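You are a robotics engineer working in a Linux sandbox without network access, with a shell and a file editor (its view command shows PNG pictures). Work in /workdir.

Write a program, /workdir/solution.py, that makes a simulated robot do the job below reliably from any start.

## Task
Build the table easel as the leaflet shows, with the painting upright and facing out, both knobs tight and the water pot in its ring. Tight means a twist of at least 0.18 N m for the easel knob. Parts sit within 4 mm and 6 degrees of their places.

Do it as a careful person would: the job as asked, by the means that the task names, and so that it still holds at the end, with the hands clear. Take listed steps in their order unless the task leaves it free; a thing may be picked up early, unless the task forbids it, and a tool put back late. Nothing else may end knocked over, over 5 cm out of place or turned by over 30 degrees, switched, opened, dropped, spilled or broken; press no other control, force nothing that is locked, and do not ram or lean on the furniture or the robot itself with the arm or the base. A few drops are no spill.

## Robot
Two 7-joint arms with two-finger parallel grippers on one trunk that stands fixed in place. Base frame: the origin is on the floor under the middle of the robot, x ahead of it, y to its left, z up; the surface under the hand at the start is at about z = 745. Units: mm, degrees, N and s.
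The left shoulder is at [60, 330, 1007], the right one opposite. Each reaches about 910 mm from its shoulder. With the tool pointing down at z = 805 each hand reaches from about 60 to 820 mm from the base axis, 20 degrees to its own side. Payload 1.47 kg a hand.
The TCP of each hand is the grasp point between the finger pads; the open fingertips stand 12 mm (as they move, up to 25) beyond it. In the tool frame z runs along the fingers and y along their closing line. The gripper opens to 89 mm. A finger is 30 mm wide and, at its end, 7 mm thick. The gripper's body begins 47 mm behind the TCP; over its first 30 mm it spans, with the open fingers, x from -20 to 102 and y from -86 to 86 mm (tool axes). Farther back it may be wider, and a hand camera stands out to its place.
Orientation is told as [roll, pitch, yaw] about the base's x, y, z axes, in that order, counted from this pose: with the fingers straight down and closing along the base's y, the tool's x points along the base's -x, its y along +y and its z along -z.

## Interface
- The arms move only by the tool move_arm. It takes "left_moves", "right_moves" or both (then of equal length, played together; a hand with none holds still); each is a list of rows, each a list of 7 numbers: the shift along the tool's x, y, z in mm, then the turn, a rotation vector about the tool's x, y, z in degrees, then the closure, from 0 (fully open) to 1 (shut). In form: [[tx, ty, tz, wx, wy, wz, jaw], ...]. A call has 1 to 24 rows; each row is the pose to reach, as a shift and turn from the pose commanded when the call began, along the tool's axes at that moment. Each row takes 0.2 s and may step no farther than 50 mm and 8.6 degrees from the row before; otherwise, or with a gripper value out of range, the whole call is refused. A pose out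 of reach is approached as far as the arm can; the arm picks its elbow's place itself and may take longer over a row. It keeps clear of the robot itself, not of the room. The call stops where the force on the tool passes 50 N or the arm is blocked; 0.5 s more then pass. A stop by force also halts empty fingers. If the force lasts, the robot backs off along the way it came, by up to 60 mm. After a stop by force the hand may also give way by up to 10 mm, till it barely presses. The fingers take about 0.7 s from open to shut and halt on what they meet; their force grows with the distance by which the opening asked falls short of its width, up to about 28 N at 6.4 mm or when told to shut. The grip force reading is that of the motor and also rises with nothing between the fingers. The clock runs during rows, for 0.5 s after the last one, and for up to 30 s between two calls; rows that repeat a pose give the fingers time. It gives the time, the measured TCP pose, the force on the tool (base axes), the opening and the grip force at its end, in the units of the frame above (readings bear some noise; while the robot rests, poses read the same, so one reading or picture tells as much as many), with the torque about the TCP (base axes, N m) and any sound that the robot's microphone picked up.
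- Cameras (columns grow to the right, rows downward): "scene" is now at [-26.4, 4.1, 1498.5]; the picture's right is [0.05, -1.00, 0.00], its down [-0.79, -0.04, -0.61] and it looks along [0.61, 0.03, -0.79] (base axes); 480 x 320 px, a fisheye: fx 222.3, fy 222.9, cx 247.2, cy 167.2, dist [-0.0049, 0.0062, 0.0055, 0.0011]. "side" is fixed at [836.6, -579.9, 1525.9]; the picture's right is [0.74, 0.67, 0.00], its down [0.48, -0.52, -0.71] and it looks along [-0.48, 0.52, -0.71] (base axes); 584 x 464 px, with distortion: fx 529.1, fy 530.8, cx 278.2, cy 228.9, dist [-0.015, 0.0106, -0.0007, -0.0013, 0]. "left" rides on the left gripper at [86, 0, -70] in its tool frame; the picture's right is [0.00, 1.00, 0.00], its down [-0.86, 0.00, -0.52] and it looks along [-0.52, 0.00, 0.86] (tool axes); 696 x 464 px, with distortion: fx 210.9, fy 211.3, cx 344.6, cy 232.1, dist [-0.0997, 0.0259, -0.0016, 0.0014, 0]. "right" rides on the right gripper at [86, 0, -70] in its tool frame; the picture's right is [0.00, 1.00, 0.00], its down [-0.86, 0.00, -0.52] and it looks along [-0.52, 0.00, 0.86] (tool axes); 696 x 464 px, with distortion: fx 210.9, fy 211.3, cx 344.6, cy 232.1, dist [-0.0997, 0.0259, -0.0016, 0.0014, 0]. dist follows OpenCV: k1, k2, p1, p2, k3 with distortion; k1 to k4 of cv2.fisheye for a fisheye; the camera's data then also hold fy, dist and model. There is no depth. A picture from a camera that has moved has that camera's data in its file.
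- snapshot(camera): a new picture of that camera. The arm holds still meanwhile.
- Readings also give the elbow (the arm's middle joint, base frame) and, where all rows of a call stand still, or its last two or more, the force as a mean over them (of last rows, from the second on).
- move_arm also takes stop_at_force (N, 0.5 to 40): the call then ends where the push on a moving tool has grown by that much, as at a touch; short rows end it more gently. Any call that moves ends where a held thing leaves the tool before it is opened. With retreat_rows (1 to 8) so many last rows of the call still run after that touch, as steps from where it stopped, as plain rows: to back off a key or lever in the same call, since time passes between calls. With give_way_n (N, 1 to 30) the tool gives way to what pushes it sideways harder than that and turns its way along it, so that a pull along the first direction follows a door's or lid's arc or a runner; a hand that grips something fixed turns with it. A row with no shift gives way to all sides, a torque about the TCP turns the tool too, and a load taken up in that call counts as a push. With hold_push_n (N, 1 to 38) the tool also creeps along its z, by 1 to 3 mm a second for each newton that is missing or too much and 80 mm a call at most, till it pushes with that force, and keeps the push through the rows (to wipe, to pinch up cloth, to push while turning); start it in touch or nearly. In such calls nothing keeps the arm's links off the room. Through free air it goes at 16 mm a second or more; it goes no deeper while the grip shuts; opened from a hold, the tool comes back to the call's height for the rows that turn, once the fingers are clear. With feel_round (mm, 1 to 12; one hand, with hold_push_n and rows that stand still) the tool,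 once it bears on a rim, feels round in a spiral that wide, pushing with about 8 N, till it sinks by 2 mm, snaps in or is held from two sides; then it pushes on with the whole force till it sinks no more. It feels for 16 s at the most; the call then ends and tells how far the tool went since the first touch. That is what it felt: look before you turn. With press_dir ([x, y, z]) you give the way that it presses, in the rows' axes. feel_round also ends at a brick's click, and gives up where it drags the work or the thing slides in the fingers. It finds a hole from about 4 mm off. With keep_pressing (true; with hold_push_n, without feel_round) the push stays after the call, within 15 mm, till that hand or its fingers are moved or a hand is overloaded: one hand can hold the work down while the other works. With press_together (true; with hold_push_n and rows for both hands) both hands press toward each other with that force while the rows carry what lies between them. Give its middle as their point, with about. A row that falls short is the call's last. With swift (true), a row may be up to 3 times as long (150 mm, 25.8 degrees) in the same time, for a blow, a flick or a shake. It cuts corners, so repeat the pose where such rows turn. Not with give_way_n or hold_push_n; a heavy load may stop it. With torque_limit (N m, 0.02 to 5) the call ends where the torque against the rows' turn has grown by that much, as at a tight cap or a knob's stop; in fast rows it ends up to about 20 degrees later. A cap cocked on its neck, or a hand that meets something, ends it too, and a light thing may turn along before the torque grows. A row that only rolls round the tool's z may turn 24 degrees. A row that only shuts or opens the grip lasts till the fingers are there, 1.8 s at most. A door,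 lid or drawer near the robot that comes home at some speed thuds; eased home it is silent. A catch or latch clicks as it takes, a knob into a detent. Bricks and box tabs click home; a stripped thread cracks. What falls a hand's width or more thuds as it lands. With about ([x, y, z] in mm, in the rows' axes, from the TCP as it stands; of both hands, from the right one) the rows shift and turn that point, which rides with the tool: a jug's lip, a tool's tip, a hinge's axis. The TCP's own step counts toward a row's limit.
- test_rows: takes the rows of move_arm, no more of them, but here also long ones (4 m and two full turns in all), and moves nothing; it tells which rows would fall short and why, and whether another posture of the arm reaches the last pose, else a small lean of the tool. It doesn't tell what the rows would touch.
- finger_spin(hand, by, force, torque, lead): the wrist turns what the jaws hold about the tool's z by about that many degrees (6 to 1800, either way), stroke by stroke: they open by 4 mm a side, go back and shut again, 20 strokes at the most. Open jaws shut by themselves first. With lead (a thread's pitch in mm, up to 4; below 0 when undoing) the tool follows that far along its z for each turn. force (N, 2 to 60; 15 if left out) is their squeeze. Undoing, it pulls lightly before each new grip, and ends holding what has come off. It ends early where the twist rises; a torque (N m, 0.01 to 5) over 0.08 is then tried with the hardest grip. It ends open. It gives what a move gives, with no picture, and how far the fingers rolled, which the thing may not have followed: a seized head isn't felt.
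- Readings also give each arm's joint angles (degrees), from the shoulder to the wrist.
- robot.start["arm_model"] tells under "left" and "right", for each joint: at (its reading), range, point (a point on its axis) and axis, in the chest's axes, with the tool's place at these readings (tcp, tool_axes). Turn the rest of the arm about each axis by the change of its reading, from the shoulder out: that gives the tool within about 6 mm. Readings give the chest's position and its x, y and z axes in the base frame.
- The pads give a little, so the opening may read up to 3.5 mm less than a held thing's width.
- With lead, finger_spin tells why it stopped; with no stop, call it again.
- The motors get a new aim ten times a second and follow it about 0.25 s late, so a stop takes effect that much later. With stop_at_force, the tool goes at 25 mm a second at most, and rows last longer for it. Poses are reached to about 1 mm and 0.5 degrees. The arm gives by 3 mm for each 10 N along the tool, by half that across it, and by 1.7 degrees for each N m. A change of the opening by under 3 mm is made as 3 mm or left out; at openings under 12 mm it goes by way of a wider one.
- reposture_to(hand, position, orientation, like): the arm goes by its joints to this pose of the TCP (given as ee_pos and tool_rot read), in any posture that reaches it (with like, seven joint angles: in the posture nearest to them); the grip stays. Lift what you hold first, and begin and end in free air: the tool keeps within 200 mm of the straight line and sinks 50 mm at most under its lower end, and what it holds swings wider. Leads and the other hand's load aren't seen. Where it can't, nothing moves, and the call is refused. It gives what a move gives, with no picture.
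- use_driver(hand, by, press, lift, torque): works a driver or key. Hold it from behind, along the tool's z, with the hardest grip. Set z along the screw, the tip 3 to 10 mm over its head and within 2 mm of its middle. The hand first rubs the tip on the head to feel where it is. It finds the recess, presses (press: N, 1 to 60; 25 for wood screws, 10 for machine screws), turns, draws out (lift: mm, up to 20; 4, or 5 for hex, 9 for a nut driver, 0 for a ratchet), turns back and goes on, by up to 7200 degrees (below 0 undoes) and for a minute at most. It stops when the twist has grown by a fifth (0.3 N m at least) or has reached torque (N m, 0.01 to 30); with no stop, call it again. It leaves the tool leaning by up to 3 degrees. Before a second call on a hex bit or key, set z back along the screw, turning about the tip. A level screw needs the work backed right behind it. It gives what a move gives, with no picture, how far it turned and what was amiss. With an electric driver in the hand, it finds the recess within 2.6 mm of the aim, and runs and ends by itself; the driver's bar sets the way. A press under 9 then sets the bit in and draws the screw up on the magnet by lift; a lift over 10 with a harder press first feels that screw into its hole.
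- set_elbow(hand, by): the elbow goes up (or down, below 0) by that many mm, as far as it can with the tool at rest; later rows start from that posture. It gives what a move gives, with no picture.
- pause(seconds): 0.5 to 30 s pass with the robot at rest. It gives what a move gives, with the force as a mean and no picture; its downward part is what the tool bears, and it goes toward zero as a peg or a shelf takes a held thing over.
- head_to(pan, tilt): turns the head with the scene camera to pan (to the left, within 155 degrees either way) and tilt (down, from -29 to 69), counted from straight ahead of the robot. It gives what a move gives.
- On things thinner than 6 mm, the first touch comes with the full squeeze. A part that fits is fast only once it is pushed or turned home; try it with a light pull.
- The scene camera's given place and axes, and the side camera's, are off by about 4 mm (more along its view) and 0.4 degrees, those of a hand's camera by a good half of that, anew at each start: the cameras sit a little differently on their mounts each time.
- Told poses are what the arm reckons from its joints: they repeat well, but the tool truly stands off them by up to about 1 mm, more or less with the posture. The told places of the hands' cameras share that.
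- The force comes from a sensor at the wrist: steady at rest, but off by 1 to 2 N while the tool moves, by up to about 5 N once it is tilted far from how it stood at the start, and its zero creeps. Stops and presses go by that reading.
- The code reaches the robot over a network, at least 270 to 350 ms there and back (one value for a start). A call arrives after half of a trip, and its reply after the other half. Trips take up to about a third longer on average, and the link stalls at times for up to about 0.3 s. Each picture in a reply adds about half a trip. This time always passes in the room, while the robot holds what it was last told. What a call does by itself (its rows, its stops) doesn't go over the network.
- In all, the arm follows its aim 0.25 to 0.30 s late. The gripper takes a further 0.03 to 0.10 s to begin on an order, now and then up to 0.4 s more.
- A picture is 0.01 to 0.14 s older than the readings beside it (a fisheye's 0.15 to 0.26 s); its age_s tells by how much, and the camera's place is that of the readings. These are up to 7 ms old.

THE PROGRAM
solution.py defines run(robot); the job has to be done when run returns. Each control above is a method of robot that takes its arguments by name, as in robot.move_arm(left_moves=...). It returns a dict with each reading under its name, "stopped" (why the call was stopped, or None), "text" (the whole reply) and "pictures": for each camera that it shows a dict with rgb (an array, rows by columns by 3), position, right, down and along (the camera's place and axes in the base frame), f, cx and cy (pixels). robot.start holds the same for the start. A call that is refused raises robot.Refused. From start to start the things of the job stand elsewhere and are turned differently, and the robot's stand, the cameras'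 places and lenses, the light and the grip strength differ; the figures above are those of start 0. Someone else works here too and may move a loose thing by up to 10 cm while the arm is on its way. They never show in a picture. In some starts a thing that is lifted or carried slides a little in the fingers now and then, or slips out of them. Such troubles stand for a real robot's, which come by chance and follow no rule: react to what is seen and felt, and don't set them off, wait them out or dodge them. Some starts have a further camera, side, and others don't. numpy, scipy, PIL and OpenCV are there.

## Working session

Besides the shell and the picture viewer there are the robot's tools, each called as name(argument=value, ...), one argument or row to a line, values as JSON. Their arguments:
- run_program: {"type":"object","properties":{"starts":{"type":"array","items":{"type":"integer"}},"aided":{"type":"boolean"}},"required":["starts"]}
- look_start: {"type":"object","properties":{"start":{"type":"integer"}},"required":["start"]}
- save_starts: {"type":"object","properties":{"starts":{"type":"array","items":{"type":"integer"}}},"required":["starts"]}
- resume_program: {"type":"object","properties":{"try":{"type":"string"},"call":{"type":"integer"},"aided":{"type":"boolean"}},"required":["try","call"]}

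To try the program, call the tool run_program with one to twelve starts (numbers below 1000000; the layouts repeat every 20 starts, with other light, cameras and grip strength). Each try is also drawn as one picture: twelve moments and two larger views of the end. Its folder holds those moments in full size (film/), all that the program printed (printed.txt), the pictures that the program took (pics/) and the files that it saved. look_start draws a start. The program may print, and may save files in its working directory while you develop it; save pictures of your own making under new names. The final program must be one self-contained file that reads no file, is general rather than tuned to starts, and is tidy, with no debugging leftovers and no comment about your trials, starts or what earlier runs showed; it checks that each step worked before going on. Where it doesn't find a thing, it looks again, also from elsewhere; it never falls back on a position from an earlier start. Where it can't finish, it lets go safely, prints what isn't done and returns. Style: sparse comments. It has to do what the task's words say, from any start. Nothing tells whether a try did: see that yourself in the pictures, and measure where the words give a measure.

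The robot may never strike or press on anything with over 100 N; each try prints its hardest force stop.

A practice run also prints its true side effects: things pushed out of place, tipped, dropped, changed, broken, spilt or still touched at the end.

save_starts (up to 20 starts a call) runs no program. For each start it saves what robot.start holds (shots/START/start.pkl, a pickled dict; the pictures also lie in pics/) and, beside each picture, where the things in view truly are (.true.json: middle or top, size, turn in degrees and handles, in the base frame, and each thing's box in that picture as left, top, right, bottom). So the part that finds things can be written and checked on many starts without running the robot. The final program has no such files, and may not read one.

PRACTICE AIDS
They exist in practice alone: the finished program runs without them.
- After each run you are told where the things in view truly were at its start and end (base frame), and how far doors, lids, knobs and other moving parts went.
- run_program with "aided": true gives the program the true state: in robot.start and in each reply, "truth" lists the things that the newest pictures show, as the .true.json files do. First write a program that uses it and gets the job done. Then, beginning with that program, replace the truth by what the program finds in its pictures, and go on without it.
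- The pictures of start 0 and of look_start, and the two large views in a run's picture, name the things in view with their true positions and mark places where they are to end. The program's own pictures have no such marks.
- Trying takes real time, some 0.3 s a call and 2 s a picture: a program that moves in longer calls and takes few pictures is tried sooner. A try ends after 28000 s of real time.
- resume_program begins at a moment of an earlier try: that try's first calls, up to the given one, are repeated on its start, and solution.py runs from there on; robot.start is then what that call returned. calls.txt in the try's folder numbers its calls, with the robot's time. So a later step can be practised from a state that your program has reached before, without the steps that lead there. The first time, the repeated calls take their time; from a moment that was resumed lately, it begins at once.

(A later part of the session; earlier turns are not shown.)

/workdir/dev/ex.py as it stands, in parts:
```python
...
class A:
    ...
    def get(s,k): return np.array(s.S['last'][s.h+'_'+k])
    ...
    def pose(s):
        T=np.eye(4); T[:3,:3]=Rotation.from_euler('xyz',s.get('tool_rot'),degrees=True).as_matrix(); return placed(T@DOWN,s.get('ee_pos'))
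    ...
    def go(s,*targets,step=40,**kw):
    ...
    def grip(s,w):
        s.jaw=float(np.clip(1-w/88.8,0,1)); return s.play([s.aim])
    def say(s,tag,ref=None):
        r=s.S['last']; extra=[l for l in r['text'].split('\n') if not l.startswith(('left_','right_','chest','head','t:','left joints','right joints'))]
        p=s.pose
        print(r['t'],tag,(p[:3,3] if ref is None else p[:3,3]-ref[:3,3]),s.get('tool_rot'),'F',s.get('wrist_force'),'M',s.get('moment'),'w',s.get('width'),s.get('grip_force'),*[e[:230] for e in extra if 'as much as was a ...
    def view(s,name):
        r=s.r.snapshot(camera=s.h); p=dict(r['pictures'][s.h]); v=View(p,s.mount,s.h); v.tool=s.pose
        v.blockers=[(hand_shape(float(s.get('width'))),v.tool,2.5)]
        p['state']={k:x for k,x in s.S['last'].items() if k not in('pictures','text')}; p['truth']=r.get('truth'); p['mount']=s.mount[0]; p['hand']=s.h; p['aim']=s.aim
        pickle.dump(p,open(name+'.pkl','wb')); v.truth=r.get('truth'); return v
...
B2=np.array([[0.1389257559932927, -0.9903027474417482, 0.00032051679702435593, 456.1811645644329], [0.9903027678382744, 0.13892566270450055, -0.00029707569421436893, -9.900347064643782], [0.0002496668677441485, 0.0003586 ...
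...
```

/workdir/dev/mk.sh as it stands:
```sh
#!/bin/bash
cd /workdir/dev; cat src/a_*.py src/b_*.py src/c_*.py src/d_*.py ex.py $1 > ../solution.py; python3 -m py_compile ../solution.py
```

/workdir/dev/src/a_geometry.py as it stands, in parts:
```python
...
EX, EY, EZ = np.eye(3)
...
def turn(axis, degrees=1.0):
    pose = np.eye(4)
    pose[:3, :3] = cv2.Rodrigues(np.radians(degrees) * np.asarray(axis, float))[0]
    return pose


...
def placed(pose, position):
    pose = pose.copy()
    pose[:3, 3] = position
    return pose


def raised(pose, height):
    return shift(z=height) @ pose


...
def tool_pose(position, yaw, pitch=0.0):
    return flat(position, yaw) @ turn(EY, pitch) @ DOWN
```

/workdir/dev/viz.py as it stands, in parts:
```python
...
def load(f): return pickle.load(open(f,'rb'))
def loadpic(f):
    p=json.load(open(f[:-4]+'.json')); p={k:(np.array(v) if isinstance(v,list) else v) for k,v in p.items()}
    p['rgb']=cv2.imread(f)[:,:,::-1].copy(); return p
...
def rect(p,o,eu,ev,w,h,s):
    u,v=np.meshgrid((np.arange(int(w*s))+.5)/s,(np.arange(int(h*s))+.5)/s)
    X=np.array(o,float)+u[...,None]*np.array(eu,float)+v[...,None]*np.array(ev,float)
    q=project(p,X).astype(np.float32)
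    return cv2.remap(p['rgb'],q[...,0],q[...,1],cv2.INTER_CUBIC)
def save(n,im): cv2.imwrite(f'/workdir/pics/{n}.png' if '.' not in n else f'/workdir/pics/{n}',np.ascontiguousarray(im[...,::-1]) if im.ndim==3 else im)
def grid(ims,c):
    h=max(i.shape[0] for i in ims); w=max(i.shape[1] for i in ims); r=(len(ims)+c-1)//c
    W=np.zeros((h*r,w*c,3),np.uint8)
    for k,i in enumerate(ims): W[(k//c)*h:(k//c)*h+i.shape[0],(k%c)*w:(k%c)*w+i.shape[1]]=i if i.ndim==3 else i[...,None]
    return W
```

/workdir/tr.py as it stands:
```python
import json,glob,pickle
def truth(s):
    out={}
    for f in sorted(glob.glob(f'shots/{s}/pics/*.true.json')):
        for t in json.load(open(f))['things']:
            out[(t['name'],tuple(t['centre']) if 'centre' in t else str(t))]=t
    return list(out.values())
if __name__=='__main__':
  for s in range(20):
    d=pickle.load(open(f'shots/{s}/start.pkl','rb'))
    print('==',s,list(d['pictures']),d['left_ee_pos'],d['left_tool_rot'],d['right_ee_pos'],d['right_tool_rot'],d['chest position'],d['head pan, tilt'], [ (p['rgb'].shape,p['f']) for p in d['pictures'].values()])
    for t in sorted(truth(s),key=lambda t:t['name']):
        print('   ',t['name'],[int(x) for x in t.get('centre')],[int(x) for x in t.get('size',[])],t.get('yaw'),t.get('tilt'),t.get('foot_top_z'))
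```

View /workdir/start0/pics/000_side.png

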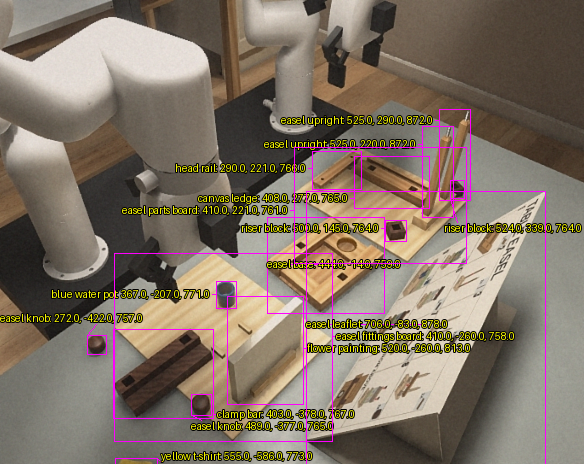

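```bash
cd /workdir; cat > dev/e7.py <<'E'
def run(robot):
    S={'last':robot.pause(seconds=.5)}; L=A(robot,'left',S); R=A(robot,'right',S); base=B2; L.mount[0]=M2
    def tr(*names):
        print('   TRUTH',[(t['name'][-7:],t['centre'],t['yaw'],t['tilt']) for t in robot.snapshot(camera='side')['truth'] if t['name'].endswith(names)])
    R.say('start'); print(R.get('joint angles'))
    for i,by in enumerate((180,360,360,720,720,720)):
        r=S['last']=robot.finger_spin(hand='right',by=by,lead=1.0)
        R.say(f'spin{by}'); print(R.get('joint angles'),{k:v for k,v in r.items() if not k.startswith(('left','right','chest','head','text','pictures','truth'))}); tr('knob','base'); R.view(f'sp{i}')
        if r['stopped']: break
    r=S['last']=robot.finger_spin(hand='right',by=360,lead=1.0,torque=0.25)
    R.say('tight'); print(r['text']); tr('knob','base'); R.view('end')
E
dev/mk.sh e7.py
```

```text
(no output)
```

resume_program(
  try="009_start2",
  call=294,
  aided=true,
)

```text
start 2: the program ran to its end; ended at 662 s after 19 calls; force stops 0; side effects: none; picture: runs/010_start2/film.png
truly, at the start (base frame, mm): easel base middle [456.0, -10.0, 759.0], turned 82.0 degrees; easel upright middle [575.0, 290.0, 872.0], turned -90.0 degrees; riser block middle [482.0, 300.0, 764.0], turned 89.0 degrees; easel upright middle [575.0, 220.0, 872.0], turned -90.0 degrees; riser block middle [485.0, 209.0, 764.0], turned 16.0 degrees; canvas ledge middle [422.0, 220.0, 765.0], turned -90.0 degrees; flower painting middle [570.0, -260.0, 813.0], turned -90.0 degrees; clamp bar middle [425.0, -333.0, 767.0], turned -90.0 degrees; head rail middle [340.0, 220.0, 766.0], turned -90.0 degrees; blue water pot middle [322.0, -204.0, 771.0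], turned 132.0 degrees; easel knob middle [489.0, -417.0, 757.0], turned 159.0 degrees; easel knob middle [329.0, -427.0, 757.0], turned 77.0 degrees; easel parts board middle [460.0, 220.0, 761.0], turned -90.0 degrees; easel fittings board middle [460.0, -260.0, 758.0], turned -90.0 degrees; easel leaflet middle [798.0, -7.0, 878.0], turned -72.0 degrees
truly, at the end (base frame, mm): easel base middle [454.0, -6.0, 759.0], turned 79.0 degrees; easel upright middle [449.0, 51.0, 870.0], turned -101.0 degrees; easel upright middle [430.0, -58.0, 870.0], turned -99.0 degrees; canvas ledge middle [450.0, -6.0, 807.0], turned 80.0 degrees; flower painting middle [462.0, -9.0, 867.0], turned 80.0 degrees; clamp bar middle [452.0, -6.0, 937.0], turned 81.0 degrees; head rail middle [438.0, -4.0, 972.0], turned 82.0 degrees; blue water pot middle [322.0, -204.0, 771.0], turned 132.0 degrees; easel knob middle [429.0, -58.0, 989.0], turned 148.0 degrees; easel knob middle [329.0, -427.0, 757.0], turned 77.0 degrees; easel fittings board middle [460.0, -260.0, 758.0], turned -90.0 degrees; easel parts board middle [460.0, 220.0, 761.0], turned -90.0 degrees; easel leaflet middle [798.0, -7.0, 878.0], turned -72.0 degrees
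0.1  0.3] M [ 0.   -0.04  0.01] w 42.0 0.2 fingers rolled: 360.0 strokes: 4 
[ 126.    27.1 -103.7  112.2   28.3   75.8   13.6] {'stopped': None, 't': 536.8, 'fingers rolled': 360.0, 'strokes': 4}
   TRUTH [('el base', [456.0, -10.0, 759.0], 82.0, 0), ('el knob', [434.0, -60.0, 993.0], -17.0, 1), ('el knob', [329.0, -427.0, 757.0], 77.0, 180)]
588.6 spin720 [ 435.7  -59.6 1013.5] [ -2.1   0.  179.3] F [-0.1 -0.2  0. ] M [ 0.02 -0.01  0.  ] w 42.8 0.1 fingers rolled: 720.0 strokes: 6 
[ 126.    26.5 -103.7  112.3   28.6   75.5   14. ] {'stopped': None, 't': 588.6, 'fingers rolled': 720.0, 'strokes': 6}
   TRUTH [('el base', [456.0, -10.0, 759.0], 82.0, 0), ('el knob', [435.0, -59.0, 991.0], -7.0, 1), ('el knob', [329.0, -427.0, 757.0], 77.0, 180)]
646.6 spin720 [ 435.8  -58.7 1014. ] [  -2.4    0.5 -156.8] F [ 0.2 -0.3  0.2] M [0.04 0.04 0.  ] w 42.0 0.1 fingers rolled: 595.0 strokes: 7 stopped: it turns too hard, or the strokes slip, at about 0.29 N m 
[ 126.6   23.9 -103.3  112.    26.6   75.    -8.3] {'stopped': 'it turns too hard, or the strokes slip, at about 0.29 N m', 't': 646.6, 'fingers rolled': 595.0, 'strokes': 7}
   TRUTH [('el base', [454.0, -6.0, 759.0], 79.0, 0), ('el knob', [432.0, -59.0, 989.0], 147.0, 1), ('el knob', [329.0, -427.0, 757.0], 77.0, 180)]
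660.9 tight [ 436.2  -58.8 1013.7] [ -1.9  -0.6 174.4] F [ 0.1 -0.1  0.3] M [0.   0.01 0.  ] w 42.0 0.0 fingers rolled: 10.0 strokes: 2 stopped: the twist at the wrist rose to the torque asked for 
t: 660.9
left_ee_pos: [349.1, 278.5, 1060.0]
left_tool_rot: [0.2, 0.1, 90.1]
left_wrist_force: [0.4, 0.1, -0.3]
left_mean force: [0.44, 0.06, -0.21]
left_moment: [-0.01, 0.04, 0.0]
left_width: 39.6
left_grip_force: 0.1
left_joint angles: [145.2, 44.3, -149.8, 132.6, 20.6, 87.9, -103.0]
left_elbow: [-66.0, 209.9, 1248.0]
right_ee_pos: [436.2, -58.8, 1013.7]
right_tool_rot: [-1.9, -0.6, 174.4]
right_wrist_force: [0.1, -0.1, 0.3]
right_mean force: [0.12, -0.37, 0.23]
right_moment: [0.0, 0.01, 0.0]
right_width: 42.0
right_grip_force: 0.0
right_joint angles: [122.3, 31.3, -102.9, 111.1, 33.1, 78.6, 15.6]
right_elbow: [27.0, -183.0, 1264.2]
chest position: [0.1, -0.2, 1006.9]
chest axes: [[1.0, 0.0, 0.0], [0.0, 1.0, 0.0], [0.0, 0.0, 1.0]]
head pan, tilt: [6.3, 59.5]
fingers rolled: 10.0
strokes: 2
stopped: the twist at the wrist rose to the torque asked for
   TRUTH [('el base', [454.0, -6.0, 759.0], 79.0, 0), ('el knob', [429.0, -58.0, 989.0], 148.0, 0), ('el knob', [329.0, -427.0, 757.0], 77.0, 180)]
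```

```bash
cd /workdir; head -12 runs/010_start2/printed.txt | cut -c1-400; ls runs/010_start2; cat runs/010_start2/calls.txt | tail -20
```

```text
459.3 start [ 435.4  -61.4 1015.3] [  0.1  -0.1 179.9] F [0.2 0.1 0.7] M [-0.01  0.02  0.  ] w 28.0 22.9 
[ 122.2   32.2 -102.9  110.5   31.9   79.4   10.6]
477.1 spin180 [ 435.2  -61.3 1014.9] [   0.     0.1 -179.7] F [-0.2  0.1  0.4] M [-0.01 -0.02  0.01] w 42.0 0.0 fingers rolled: 180.0 strokes: 3 
[ 123.8   29.7 -102.8  111.    29.5   77.8   12.1] {'stopped': None, 't': 477.1, 'fingers rolled': 180.0, 'strokes': 3}
   TRUTH [('el base', [456.0, -10.0, 759.0], 82.0, 0), ('el knob', [435.0, -62.0, 995.0], -20.0, 0), ('el knob', [329.0, -427.0, 757.0], 77.0, 180)]
506.9 spin360 [ 434.7  -61.  1014.2] [ -0.7   0.3 179.9] F [ 0.4 -0.2  0.5] M [0.02 0.06 0.01] w 42.0 0.0 fingers rolled: 360.0 strokes: 4 
[ 125.7   27.7 -103.5  111.9   28.3   76.2   13.6] {'stopped': None, 't': 506.9, 'fingers rolled': 360.0, 'strokes': 4}
   TRUTH [('el base', [456.0, -10.0, 759.0], 82.0, 0), ('el knob', [434.0, -61.0, 994.0], -19.0, 0), ('el knob', [329.0, -427.0, 757.0], 77.0, 180)]
536.8 spin360 [ 434.8  -59.9 1013.6] [ -1.3   0.2 179.9] F [-0.2 -0.1  0.3] M [ 0.   -0.04  0.01] w 42.0 0.2 fingers rolled: 360.0 strokes: 4 
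[ 126.    27.1 -103.7  112.2   28.3   75.8   13.6] {'stopped': None, 't': 536.8, 'fingers rolled': 360.0, 'strokes': 4}
   TRUTH [('el base', [456.0, -10.0, 759.0], 82.0, 0), ('el knob', [434.0, -60.0, 993.0], -17.0, 1), ('el knob', [329.0, -427.0, 757.0], 77.0, 180)]
588.6 spin720 [ 435.7  -59.6 1013.5] [ -2.1   0.  179.3] F [-0.1 -0.2  0. ] M [ 0.02 -0.01  0.  ] w 42.8 0.1 fingers rolled: 720.0 strokes: 6 
calls.txt
end.pkl
film
film.png
pics
printed.txt
solution.py
sp0.pkl
sp1.pkl
sp2.pkl
sp3.pkl
sp4.pkl
294 457.8 s snapshot
295 459.3 s pause
296 477.1 s finger_spin
297 477.4 s snapshot
298 477.9 s snapshot
299 506.9 s finger_spin
300 507.2 s snapshot
301 507.7 s snapshot
302 536.8 s finger_spin
303 537.1 s snapshot
304 537.6 s snapshot
305 588.6 s finger_spin
306 588.9 s snapshot
307 589.4 s snapshot
308 646.6 s finger_spin
309 647.0 s snapshot
310 647.4 s snapshot
311 660.9 s finger_spin
312 661.3 s snapshot
313 661.8 s snapshot
```

View /workdir/runs/010_start2/film.png

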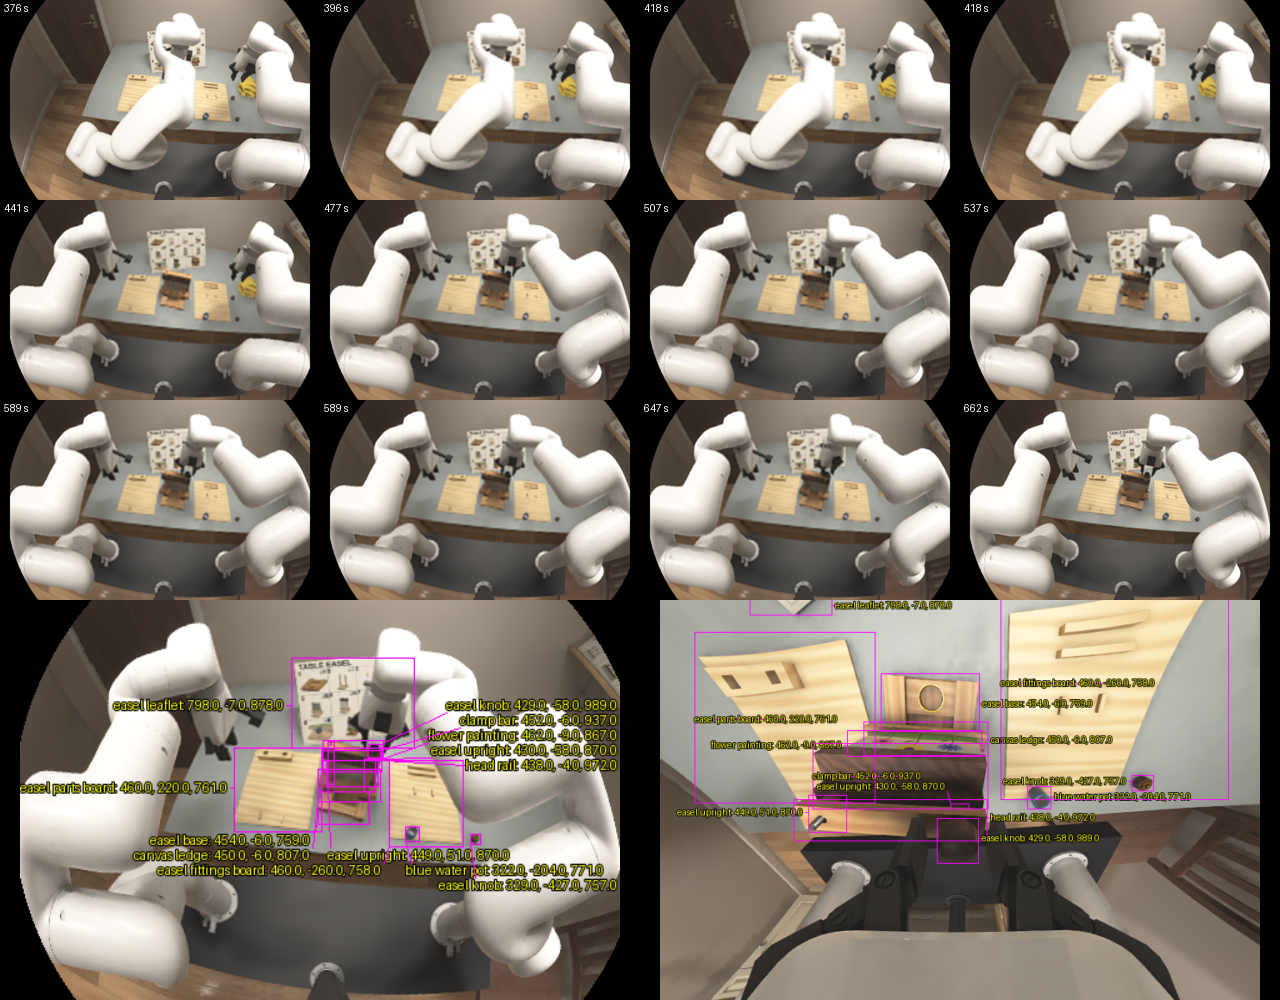

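```bash
cd /workdir
cat > dev/e7.py <<'E'
def run(robot):
    import time
    S={'last':robot.pause(seconds=.5)}; L=A(robot,'left',S); R=A(robot,'right',S); base=B2; L.mount[0]=M2
    def tr(*names):
        print('   TRUTH',[(t['name'][-7:],t['centre'],t['yaw'],t['tilt']) for t in robot.snapshot(camera='side')['truth'] if t['name'].endswith(names)])
    R.say('start'); print([t for t in robot.snapshot(camera='side')['truth'] if t['name'].endswith('knob')])
    t=tool_pose([430,-58,1007],180); R.go(raised(t,8),t); R.grip(0); R.say('grip')
    for i in range(6):
        R.go(R.aim@turn(EZ,1),R.aim@turn(EZ,2),R.aim@turn(EZ,2),R.aim@turn(EZ,2),hold_push_n=12); R.say(f'turn{i}')
    tr('knob','base','right')
    for i in range(6):
        R.go(R.aim@turn(EZ,1),R.aim@turn(EZ,2),R.aim@turn(EZ,3),R.aim@turn(EZ,3),hold_push_n=12); R.say(f'turn{i}')
    tr('knob','base','right')
    for i in range(6):
        R.go(R.aim@turn(EZ,2),R.aim@turn(EZ,4),R.aim@turn(EZ,5),R.aim@turn(EZ,5),hold_push_n=20); R.say(f'turn{i}')
    tr('knob','base','right')
    R.grip(45); R.say('open'); tr('knob','base','right'); R.grip(0)
    for i in range(12):
        R.go(R.aim@turn(EZ,-1),R.aim@turn(EZ,-2),R.aim@turn(EZ,-2),R.aim@turn(EZ,-2),hold_push_n=12); R.say(f'back{i}')
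    tr('knob','base','right')
E
dev/mk.sh e7.py
```

```text
(no output)
```

resume_program(
  try="010_start2",
  call=313,
  aided=true,
)

```text
start 2: the program ran to its end; ended at 724 s after 41 calls; force stops 0; side effects: ea knob0 is still touched; ea rail is still touched; picture: runs/011_start2/film.png
truly, at the start (base frame, mm): easel base middle [456.0, -10.0, 759.0], turned 82.0 degrees; easel upright middle [575.0, 290.0, 872.0], turned -90.0 degrees; riser block middle [482.0, 300.0, 764.0], turned 89.0 degrees; easel upright middle [575.0, 220.0, 872.0], turned -90.0 degrees; riser block middle [485.0, 209.0, 764.0], turned 16.0 degrees; canvas ledge middle [422.0, 220.0, 765.0], turned -90.0 degrees; flower painting middle [570.0, -260.0, 813.0], turned -90.0 degrees; clamp bar middle [425.0, -333.0, 767.0], turned -90.0 degrees; head rail middle [340.0, 220.0, 766.0], turned -90.0 degrees; blue water pot middle [322.0, -204.0, 771.0], turned 132.0 degrees; easel knob middle [489.0, -417.0, 757.0], turned 159.0 degrees; easel knob middle [329.0, -427.0, 757.0], turned 77.0 degrees; easel parts board middle [460.0, 220.0, 761.0], turned -90.0 degrees; easel fittings board middle [460.0, -260.0, 758.0], turned -90.0 degrees; easel leaflet middle [798.0, -7.0, 878.0], turned -72.0 degrees
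truly, at the end (base frame, mm): easel base middle [455.0, -6.0, 759.0], turned 79.0 degrees; easel upright middle [449.0, 50.0, 870.0], turned -100.0 degrees; riser block middle [451.0, 51.0, 784.0], turned 79.0 degrees; easel upright middle [432.0, -58.0, 870.0], turned -98.0 degrees; canvas ledge middle [450.0, -5.0, 807.0], turned 80.0 degrees; flower painting middle [462.0, -9.0, 867.0], turned 80.0 degrees; clamp bar middle [454.0, -6.0, 937.0], turned 82.0 degrees; head rail middle [440.0, -5.0, 972.0], turned 83.0 degrees; blue water pot middle [322.0, -204.0, 771.0], turned 132.0 degrees; easel knob middle [433.0, -59.0, 989.0], turned 148.0 degrees; easel knob middle [329.0, -427.0, 757.0], turned 77.0 degrees; easel fittings board middle [460.0, -260.0, 758.0], turned -90.0 degrees; easel parts board middle [460.0, 220.0, 761.0], turned -90.0 degrees; easel leaflet middle [798.0, -7.0, 878.0], turned -72.0 degrees
] M [-0.18  0.29  0.32] w 27.6 23.2 
694.6 turn3 [ 432.2  -60.  1001.6] [ -0.4   0.6 130.7] F [-1.7 -4.5 19.4] M [-0.13  0.26  0.33] w 27.6 23.0 
696.4 turn4 [ 432.6  -60.  1001.6] [ -0.2   0.5 125.6] F [-1.9 -5.4 20. ] M [-0.16  0.26  0.27] w 28.0 23.1 
698.1 turn5 [ 432.4  -59.8 1001.6] [ -0.3   0.6 120.6] F [-1.8 -3.4 19.9] M [-0.18  0.23  0.19] w 27.6 22.8 
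   TRUTH [('el base', [455.0, -6.0, 759.0], 79.0, 0), ('upright', [452.0, 50.0, 870.0], -101.0, 1), ('upright', [431.0, -58.0, 870.0], -103.0, 0), ('el knob', [432.0, -58.0, 989.0], 143.0, 0), ('el knob', [329.0, -427.0, 757.0], 77.0, 180)]
700.2 open [ 433.2  -59.4 1001.9] [ -0.2   0.6 120.7] F [ 0.1 -0.3  0.1] M [0.03 0.02 0.01] w 44.8 0.1 
   TRUTH [('el base', [455.0, -6.0, 759.0], 79.0, 0), ('upright', [451.0, 51.0, 870.0], -101.0, 0), ('upright', [430.0, -58.0, 870.0], -102.0, 0), ('el knob', [429.0, -57.0, 989.0], 144.0, 0), ('el knob', [329.0, -427.0, 757.0], 77.0, 180)]
704.3 back0 [ 433.9  -60.5 1001.9] [ -0.2   0.1 122. ] F [-1.  -2.8 13.1] M [-0.05  0.28 -0.03] w 27.6 23.3 
706.0 back1 [ 433.9  -60.6 1001.9] [ -0.2   0.1 123.8] F [-1.3 -2.6 11.4] M [-0.06  0.19 -0.24] w 27.6 22.8 
707.7 back2 [ 433.7  -60.4 1001.9] [ -0.1   0.1 125.4] F [-1.3 -2.2 11.4] M [-0.1   0.22 -0.24] w 27.6 22.4 
709.4 back3 [ 433.6  -60.1 1001.8] [ -0.1   0.1 127.6] F [-1.2 -2.  11.6] M [-0.12  0.2  -0.22] w 28.0 23.0 
711.0 back4 [ 433.8  -60.  1001.6] [ -0.1   0.2 129.8] F [-0.9 -2.1 11.1] M [-0.06  0.22 -0.22] w 28.0 23.1 
712.8 back5 [ 434.   -60.  1001.6] [ -0.1   0.1 131.6] F [-1.6 -0.8 12.7] M [-0.09  0.22 -0.19] w 28.0 22.5 
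714.4 back6 [ 434.2  -59.8 1001.6] [ -0.1   0.1 134.1] F [-1.3 -1.  13.1] M [-0.09  0.24 -0.16] w 27.6 22.5 
716.1 back7 [ 434.2  -59.5 1001.6] [ -0.1   0.1 135.9] F [-1.4 -0.9 13.2] M [-0.1   0.28 -0.18] w 27.6 22.7 
717.8 back8 [ 433.6  -59.2 1002. ] [ -0.1   0.1 137.9] F [-1.1 -0.8 11.2] M [-0.11  0.21 -0.17] w 27.6 22.6 
719.5 back9 [ 433.2  -59.3 1002. ] [ -0.2   0.  140. ] F [-1.2 -0.1 12.9] M [-0.04  0.22 -0.17] w 27.6 23.1 
721.2 back10 [ 433.4  -59.3 1001.8] [ -0.2  -0.1 141.7] F [-1.   0.  10.7] M [-0.01  0.22 -0.19] w 27.6 22.9 
722.9 back11 [ 433.5  -59.2 1001.8] [ -0.3   0.  143.7] F [-1.4 -0.4 13. ] M [-0.03  0.26 -0.22] w 27.6 23.0 
   TRUTH [('el base', [455.0, -6.0, 759.0], 79.0, 0), ('upright', [449.0, 51.0, 870.0], -100.0, 1), ('upright', [432.0, -58.0, 870.0], -98.0, 1), ('el knob', [433.0, -59.0, 989.0], 148.0, 1), ('el knob', [329.0, -427.0, 757.0], 77.0, 180)]
```

```bash
cd /workdir; cat runs/011_start2/printed.txt | cut -c1-700
```

```text
663.3 start [ 436.3  -58.8 1013.8] [ -1.9  -0.6 174.4] F [ 0.3 -0.5  0.4] M [0.07 0.04 0.01] w 42.0 0.1 
[{'name': 'easel knob', 'centre': [429.0, -58.0, 989.0], 'size': [28.0, 28.0, 25.0], 'yaw': 148.0, 'tilt': 0, 'foot_top_z': [977.0, 1002.0]}, {'name': 'easel knob', 'centre': [329.0, -427.0, 757.0], 'size': [28.0, 28.0, 25.0], 'yaw': 77.0, 'tilt': 180, 'foot_top_z': [745.0, 770.0]}]
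666.3 grip [ 429.9  -57.9 1006.6] [  -0.3    0.3 -180. ] F [ 0.  -0.3  0.3] M [0.05 0.01 0.  ] w 27.6 22.8 
668.0 turn0 [ 432.2  -57.9 1006.4] [ -0.3   0.5 178.3] F [-0.5 -0.5 13.2] M [-0.02  0.03  0.05] w 27.6 22.8 
669.7 turn1 [ 431.9  -58.1 1006.3] [ -0.3   0.4 176.5] F [-0.4 -0.7 10.4] M [ 0.   -0.05  0.14] w 27.6 22.8 
671.4 turn2 [ 431.4  -58.1 1006.2] [ -0.4   0.7 174.5] F [-0.2 -0.8 12.4] M [-0.02  0.09  0.18] w 27.6 22.7 
673.0 turn3 [ 431.5  -58.1 1005.8] [ -0.4   0.5 172.6] F [-0.4 -0.6 12.7] M [-0.05  0.04  0.2 ] w 27.6 22.8 
674.8 turn4 [ 431.4  -57.9 1005.3] [ -0.3   0.3 170.6] F [-0.3 -1.9 11. ] M [-0.04  0.02  0.21] w 27.6 22.5 
676.6 turn5 [ 431.3  -58.2 1004.8] [ -0.3   0.5 168.6] F [-0.3 -0.5 12.5] M [-0.01 -0.05  0.21] w 27.6 22.8 
   TRUTH [('el base', [454.0, -6.0, 759.0], 79.0, 0), ('upright', [452.0, 50.0, 870.0], -101.0, 1), ('upright', [431.0, -58.0, 870.0], -103.0, 0), ('el knob', [431.0, -58.0, 989.0], 143.0, 0), ('el knob', [329.0, -427.0, 757.0], 77.0, 180)]
678.8 turn0 [ 432.3  -58.2 1004.1] [ -0.2   0.2 165.4] F [-0.5 -1.4 11.9] M [-0.02  0.06  0.12] w 28.0 22.5 
680.5 turn1 [ 432.   -58.1 1002.9] [ -0.2   0.3 162.5] F [-0.3 -0.7 10.9] M [-0.01  0.04  0.16] w 28.0 23.1 
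682.1 turn2 [ 431.6  -58.  1002.3] [ -0.2   0.4 159.2] F [-0.3 -1.5 11. ] M [-0.07  0.04  0.12] w 28.0 22.8 
683.9 turn3 [ 431.4  -58.1 1001.8] [ -0.2   0.4 156.3] F [-0.5 -0.6 12.4] M [-0.09  0.12  0.19] w 27.6 22.6 
685.5 turn4 [ 431.4  -58.  1001.8] [ -0.1   0.3 153.6] F [-0.8 -2.3 11.4] M [-0.05  0.15  0.19] w 27.6 22.4 
687.3 turn5 [ 431.7  -58.3 1001.8] [ -0.1   0.3 150.5] F [-1.4 -2.9 12.6] M [-0.03  0.19  0.19] w 27.2 22.9 
   TRUTH [('el base', [454.0, -6.0, 759.0], 79.0, 0), ('upright', [452.0, 50.0, 870.0], -101.0, 0), ('upright', [430.0, -58.0, 870.0], -103.0, 0), ('el knob', [430.0, -58.0, 989.0], 143.0, 0), ('el knob', [329.0, -427.0, 757.0], 77.0, 180)]
689.5 turn0 [ 432.7  -59.  1001.7] [ -0.2   0.4 145.6] F [-1.6 -2.9 19.8] M [-0.11  0.32  0.23] w 27.6 23.2 
691.3 turn1 [ 432.7  -59.1 1001.7] [ -0.1   0.2 140.6] F [-1.7 -4.3 19.3] M [-0.05  0.2   0.29] w 27.6 23.2 
692.9 turn2 [ 432.8  -59.5 1001.7] [ -0.3   0.5 135.5] F [-1.7 -4.6 19.7] M [-0.18  0.29  0.32] w 27.6 23.2 
694.6 turn3 [ 432.2  -60.  1001.6] [ -0.4   0.6 130.7] F [-1.7 -4.5 19.4] M [-0.13  0.26  0.33] w 27.6 23.0 
696.4 turn4 [ 432.6  -60.  1001.6] [ -0.2   0.5 125.6] F [-1.9 -5.4 20. ] M [-0.16  0.26  0.27] w 28.0 23.1 
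698.1 turn5 [ 432.4  -59.8 1001.6] [ -0.3   0.6 120.6] F [-1.8 -3.4 19.9] M [-0.18  0.23  0.19] w 27.6 22.8 
   TRUTH [('el base', [455.0, -6.0, 759.0], 79.0, 0), ('upright', [452.0, 50.0, 870.0], -101.0, 1), ('upright', [431.0, -58.0, 870.0], -103.0, 0), ('el knob', [432.0, -58.0, 989.0], 143.0, 0), ('el knob', [329.0, -427.0, 757.0], 77.0, 180)]
700.2 open [ 433.2  -59.4 1001.9] [ -0.2   0.6 120.7] F [ 0.1 -0.3  0.1] M [0.03 0.02 0.01] w 44.8 0.1 
   TRUTH [('el base', [455.0, -6.0, 759.0], 79.0, 0), ('upright', [451.0, 51.0, 870.0], -101.0, 0), ('upright', [430.0, -58.0, 870.0], -102.0, 0), ('el knob', [429.0, -57.0, 989.0], 144.0, 0), ('el knob', [329.0, -427.0, 757.0], 77.0, 180)]
704.3 back0 [ 433.9  -60.5 1001.9] [ -0.2   0.1 122. ] F [-1.  -2.8 13.1] M [-0.05  0.28 -0.03] w 27.6 23.3 
706.0 back1 [ 433.9  -60.6 1001.9] [ -0.2   0.1 123.8] F [-1.3 -2.6 11.4] M [-0.06  0.19 -0.24] w 27.6 22.8 
707.7 back2 [ 433.7  -60.4 1001.9] [ -0.1   0.1 125.4] F [-1.3 -2.2 11.4] M [-0.1   0.22 -0.24] w 27.6 22.4 
709.4 back3 [ 433.6  -60.1 1001.8] [ -0.1   0.1 127.6] F [-1.2 -2.  11.6] M [-0.12  0.2  -0.22] w 28.0 23.0 
711.0 back4 [ 433.8  -60.  1001.6] [ -0.1   0.2 129.8] F [-0.9 -2.1 11.1] M [-0.06  0.22 -0.22] w 28.0 23.1 
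712.8 back5 [ 434.   -60.  1001.6] [ -0.1   0.1 131.6] F [-1.6 -0.8 12.7] M [-0.09  0.22 -0.19] w 28.0 22.5 
714.4 back6 [ 434.2  -59.8 1001.6] [ -0.1   0.1 134.1] F [-1.3 -1.  13.1] M [-0.09  0.24 -0.16] w 27.6 22.5 
716.1 back7 [ 434.2  -59.5 1001.6] [ -0.1   0.1 135.9] F [-1.4 -0.9 13.2] M [-0.1   0.28 -0.18] w 27.6 22.7 
717.8 back8 [ 433.6  -59.2 1002. ] [ -0.1   0.1 137.9] F [-1.1 -0.8 11.2] M [-0.11  0.21 -0.17] w 27.6 22.6 
719.5 back9 [ 433.2  -59.3 1002. ] [ -0.2   0.  140. ] F [-1.2 -0.1 12.9] M [-0.04  0.22 -0.17] w 27.6 23.1 
721.2 back10 [ 433.4  -59.3 1001.8] [ -0.2  -0.1 141.7] F [-1.   0.  10.7] M [-0.01  0.22 -0.19] w 27.6 22.9 
722.9 back11 [ 433.5  -59.2 1001.8] [ -0.3   0.  143.7] F [-1.4 -0.4 13. ] M [-0.03  0.26 -0.22] w 27.6 23.0 
   TRUTH [('el base', [455.0, -6.0, 759.0], 79.0, 0), ('upright', [449.0, 51.0, 870.0], -100.0, 1), ('upright', [432.0, -58.0, 870.0], -98.0, 1), ('el knob', [433.0, -59.0, 989.0], 148.0, 1), ('el knob', [329.0, -427.0, 757.0], 77.0, 180)]
```

```bash
cd /workdir
python3 - <<'E'
import sys; sys.path.insert(0,'dev')
from viz import *
from tr import truth
ims=[]
for s in range(20):
    p=loadpic(f'shots/{s}/pics/000_scene.png')
    im=rect(p,[950,620,755],[0,-1,0],[-1,0,0],1240,800,.32)
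    cv2.putText(im,str(s),(5,15),0,.5,(255,0,0),1)
    ims.append(im)
save('all',grid(ims,4))
d=load('shots/0/start.pkl'); print(d['arm_model'])
print([t for t in truth(0) if 'leaf' in t['name'] or 'shirt' in t['name']])
print(set(t['name'] for s in range(20) for t in truth(s)))
for s in range(20):
    d=load(f'shots/{s}/start.pkl'); T=truth(s); b=[t for t in T if t['name']=='easel base'][0]; l=[t for t in T if 'leaf' in t['name']][0]
    print(s,b['centre'][:2],b['yaw'],l['centre'][:2],l['yaw'],np.int32(d['left_ee_pos']),d['left_joint angles'][6],np.int32(d['right_ee_pos']),d['right_joint angles'][6],d['chest position'])
E
```

```text
{'left': {'at': [40.23, -19.76, -5.19, 116.7, -1.77, 82.92, -144.45], 'range': [[-175.0, 175.0], [-116.0, 118.0], [-175.0, 175.0], [-3.0, 181.0], [-175.0, 175.0], [-95.0, 178.0], [-175.0, 175.0]], 'point': [[60.0, 330.0, 0.0], [60.0, 330.0, 0.0], [-15.6, 394.0, 275.8], [25.0, 365.8, 293.4], [310.6, 164.5, 328.5], [310.6, 164.5, 328.5], [372.6, 120.3, 231.5]], 'axis': [[0.0, 0.0, -1.0], [0.6458, 0.7635, 0.0], [0.2581, -0.2183, -0.9411], [0.5782, 0.8153, -0.0306], [-0.8074, 0.5772, 0.1222], [0.5816, 0.8135, 0.0], [-0.0008, 0.0006, 1.0]], 'slides': [False, False, False, False, False, False, False], 'tcp': [372.7, 120.2, 81.7], 'tool_axes': [[-1.0, 0.0001, -0.0008], [0.0001, 1.0, -0.0006], [0.0008, -0.0006, -1.0]]}, 'right': {'at': [67.5, -25.39, -56.61, 117.45, -21.11, 77.89, -161.53], 'range': [[-175.0, 175.0], [-116.0, 118.0], [-175.0, 175.0], [-3.0, 181.0], [-175.0, 175.0], [-95.0, 178.0], [-175.0, 175.0]], 'point': [[60.0, -330.0, 0.0], [60.0, -330.0, 0.0], [11.9, -446.1, 264.7], [62.4, -438.7, 277.1], [403.7, -355.9, 276.7], [403.7, -355.9, 276.7], [475.9, -331.5, 179.9]], 'axis': [[0.0, 0.0, 1.0], [-0.9239, 0.3826, 0.0], [-0.164, -0.3961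, 0.9034], [-0.2198, 0.9075, 0.358], [0.929, 0.3067, -0.2071], [-0.3123, 0.95, 0.006], [0.0007, 0.0066, -1.0]], 'slides': [False, False, False, False, False, False, False], 'tcp': [476.1, -330.5, 30.1], 'tool_axes': [[-1.0, 0.0047, -0.0007], [0.0047, 1.0, 0.0066], [0.0007, 0.0066, -1.0]]}}
[{'name': 'yellow t-shirt', 'centre': [555.0, -586.0, 773.0], 'corners': [[464.0, -508.0, 758.0], [540.0, -696.0, 756.0], [672.0, -634.0, 753.0], [560.0, -486.0, 783.0]], 'top_z': 818.0, 'own_corners': [[492.0, -568.0, 747.0], [521.0, -655.0, 747.0], [551.0, -682.0, 746.0], [511.0, -504.0, 746.0]], 'lies_open': 0.2, 'neck': [655.0, -607.0, 747.0], 'box': [115, 458, 157, 474]}, {'name': 'easel leaflet', 'centre': [706.0, -83.0, 878.0], 'size': [420.0, 193.0, 265.0], 'yaw': -82.0, 'tilt': 0, 'foot_top_z': [745.0, 1010.0], 'box': [306, 191, 545, 474]}]
{'easel base', 'canvas ledge', 'head rail', 'easel fittings board', 'blue water pot', 'easel parts board', 'yellow t-shirt', 'riser block', 'easel knob', 'clamp bar', 'easel leaflet', 'easel upright', 'flower painting'}
0 [444.0, -14.0] 176.0 [706.0, -83.0] -82.0 [ 372  120 1088] -144.4 [ 476 -330 1037] -161.5 [-0.1, 0.0, 1006.8]
1 [447.0, -33.0] -98.0 [752.0, 45.0] -94.0 [ 380   92 1069] -143.1 [ 412 -210 1030] -138.4 [-0.0, 0.0, 1007.0]
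2 [456.0, -10.0] 82.0 [798.0, -7.0] -72.0 [ 443  131 1039] -149.2 [ 331 -207 1132] -136.9 [0.1, -0.2, 1006.9]
3 [531.0, 23.0] -99.0 [813.0, 38.0] -86.0 [ 443  130 1032] -151.6 [ 367 -134 1111] -139.8 [0.2, 0.1, 1007.0]Traceback (most recent call last):
  File "<stdin>", line 15, in <module>
IndexError: list index out of range
```

View /workdir/pics/all.png

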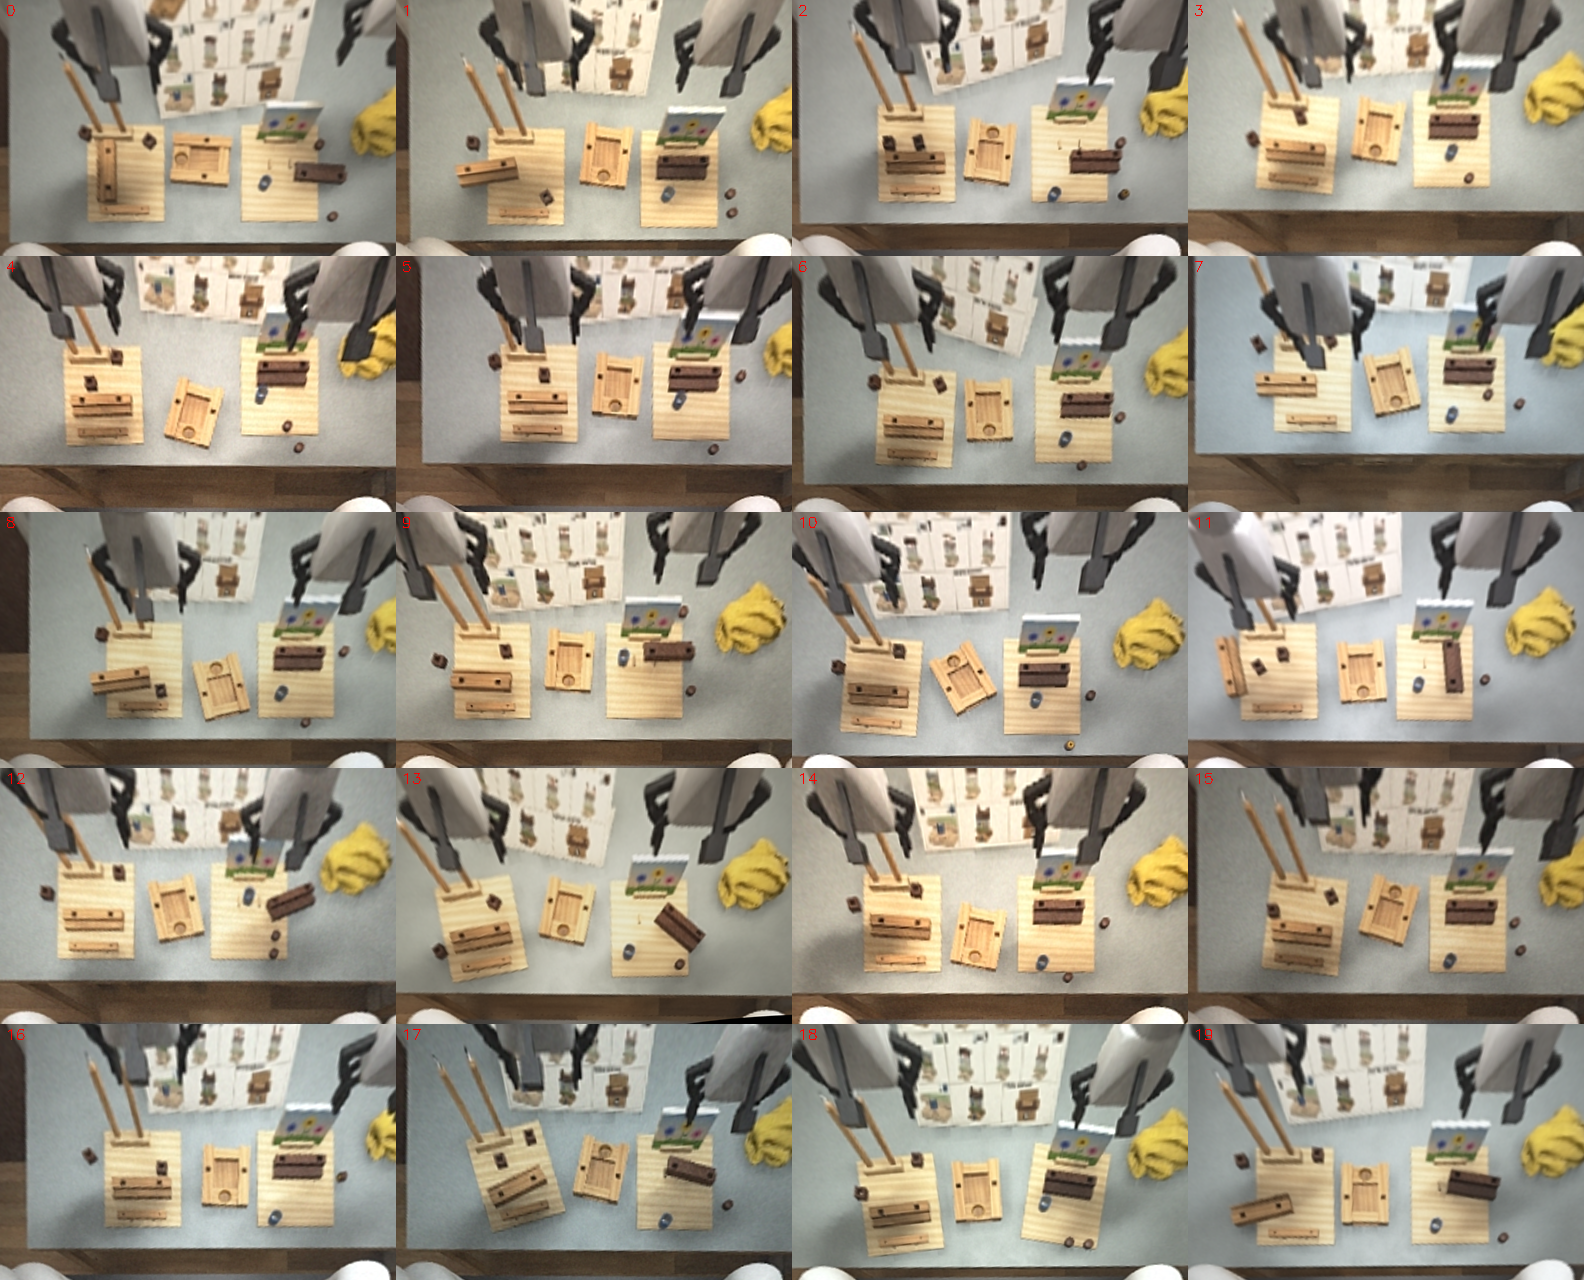

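```bash
cd /workdir; python3 - <<'E'
import sys; sys.path.insert(0,'dev')
from viz import *
from tr import truth
for s in range(20):
    d=load(f'shots/{s}/start.pkl'); T=truth(s); b=[t for t in T if t['name']=='easel base'][0]; l=([t for t in T if 'leaf' in t['name']]+[{'centre':[0,0],'yaw':0}])[0]
    print(s,b['centre'][:2],b['yaw'],l['centre'][:2],l['yaw'],np.int32(d['left_ee_pos']),d['left_joint angles'][6],np.int32(d['right_ee_pos']),d['right_joint angles'][6],np.int32(d['left_elbow']),np.int32(d['right_elbow']))
E
cat > dev/e8.py <<'E'
def run(robot):
    import time
    t0=time.time()
    S={'last':robot.start}; L=A(robot,'left',S); R=A(robot,'right',S)
    T={}
    for a,sg in ((L,1),(R,-1)):
        j7=a.get('joint angles')[6]; d=-np.sign(j7)*sg
        a.go(placed(a.aim,[*a.aim[:2,3],max(1060,a.aim[2,3])]),tool_pose([380,sg*280,1060],90*d),tool_pose([320,sg*330,1045],180*d))
        print(a.h,a.get('joint angles'),a.get('elbow'))
        try:
            r=S['last']=robot.set_elbow(hand=a.h,by=100); print('  ',a.get('joint angles'),a.get('elbow'),r['stopped'],r['t'],a.pose[:3,3]-a.aim[:3,3]); a.say('elbow')
        except robot.Refused as e: print('refused',e)
    for a,sg in ((L,1),(R,-1)):
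        for i,(x,y,w) in enumerate(((340,110,180),(560,110,180),(560,360,180),(340,360,180))):
            a.go(tool_pose([x,sg*y,1045],w)); v=a.view(f'{a.h}{i}'); print(a.h,i,a.get('joint angles'),a.get('elbow'),a.pose[:3,3])
    print('real',t0%10000,time.time()-t0)
E
dev/mk.sh e8.py; (timeout 200 top -b -d 20 -n 10 -w 150 | grep -A6 PID > /tmp/top.log &) 
```

```text
0 [444.0, -14.0] 176.0 [706.0, -83.0] -82.0 [ 372  120 1088] -144.4 [ 476 -330 1037] -161.5 [  25  366 1300] [  63 -439 1284]
1 [447.0, -33.0] -98.0 [752.0, 45.0] -94.0 [ 380   92 1069] -143.1 [ 412 -210 1030] -138.4 [  39  347 1302] [  71 -469 1270]
2 [456.0, -10.0] 82.0 [798.0, -7.0] -72.0 [ 443  131 1039] -149.2 [ 331 -207 1132] -136.9 [  74  344 1303] [  19 -470 1266]
3 [531.0, 23.0] -99.0 [813.0, 38.0] -86.0 [ 443  130 1032] -151.6 [ 367 -134 1111] -139.8 [  68  330 1305] [  39 -398 1296]
4 [446.0, 12.0] -105.0 [0, 0] 0 [ 418  198 1063] -155.0 [ 338 -196 1118] -138.0 [  28  371 1299] [  19 -459 1272]
5 [526.0, -74.0] -96.0 [0, 0] 0 [ 383   81 1084] -141.5 [ 406 -221 1075] -139.2 [  48  345 1304] [  67 -473 1268]
6 [464.0, 4.0] -88.0 [0, 0] 0 [ 364  144 1090] -138.6 [ 356 -162 1113] -137.8 [  37  413 1291] [  35 -433 1285]
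7 [556.0, -26.0] -77.0 [0, 0] 0 [ 380   93 1067] -140.5 [ 400 -232 1065] -139.1 [  47  361 1303] [  60 -484 1262]
8 [399.0, -72.0] 103.0 [0, 0] 0 [ 384   73 1065] -141.4 [ 395 -239 1063] -139.0 [  49  339 1304] [  56 -489 1258]
9 [483.0, 73.0] -95.0 [0, 0] 0 [ 396  239 1088] -157.8 [ 430 -168 1074] -139.8 [   0  390 1292] [  91 -424 1287]
10 [428.0, 86.0] 119.0 [736.0, 160.0] -86.0 [ 401  229 1055] -135.2 [ 371 -123 1120] -139.7 [  76  500 1251] [  45 -388 1298]
11 [452.0, 68.0] -86.0 [761.0, 169.0] -79.0 [ 399  233 1039] -157.0 [ 366 -139 1125] -138.9 [   3  390 1292] [  43 -405 1294]
12 [509.0, 68.0] -78.0 [0, 0] 0 [ 362  149 1132] -139.7 [ 430 -169 1030] -140.0 [  36  409 1293] [  87 -424 1288]
13 [494.0, 88.0] -101.0 [780.0, 165.0] -101.0 [ 396  238 1060] -157.4 [ 368 -135 1111] -140.1 [  -1  392 1291] [  37 -398 1296]
14 [411.0, 32.0] -101.0 [0, 0] 0 [ 413  207 1044] -135.9 [ 369 -130 1094] -139.9 [  83  476 1265] [  38 -396 1296]
15 [492.0, -13.0] 73.0 [0, 0] 0 [ 381   84 1128] -142.3 [ 337 -198 1132] -138.1 [  49  341 1304] [  20 -459 1271]
16 [460.0, -89.0] -92.0 [0, 0] 0 [ 383   80 1130] -140.8 [ 366 -283 1096] -138.8 [  57  343 1303] [  36 -524 1231]
17 [488.0, -26.0] 78.0 [0, 0] 0 [ 383   79 1121] -140.7 [ 398 -235 1042] -138.4 [  55  344 1303] [  58 -490 1257]
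18 [423.0, 39.0] -87.0 [733.0, 13.0] -90.0 [ 348  177 1114] -139.1 [ 406 -221 1027] -137.8 [  23  439 1281] [  67 -481 1262]
19 [407.0, 51.0] 89.0 [754.0, 91.0] -83.0 [ 423  184 1063] -154.2 [ 409 -215 1032] -137.9 [  37  366 1302] [  71 -475 1265]
```

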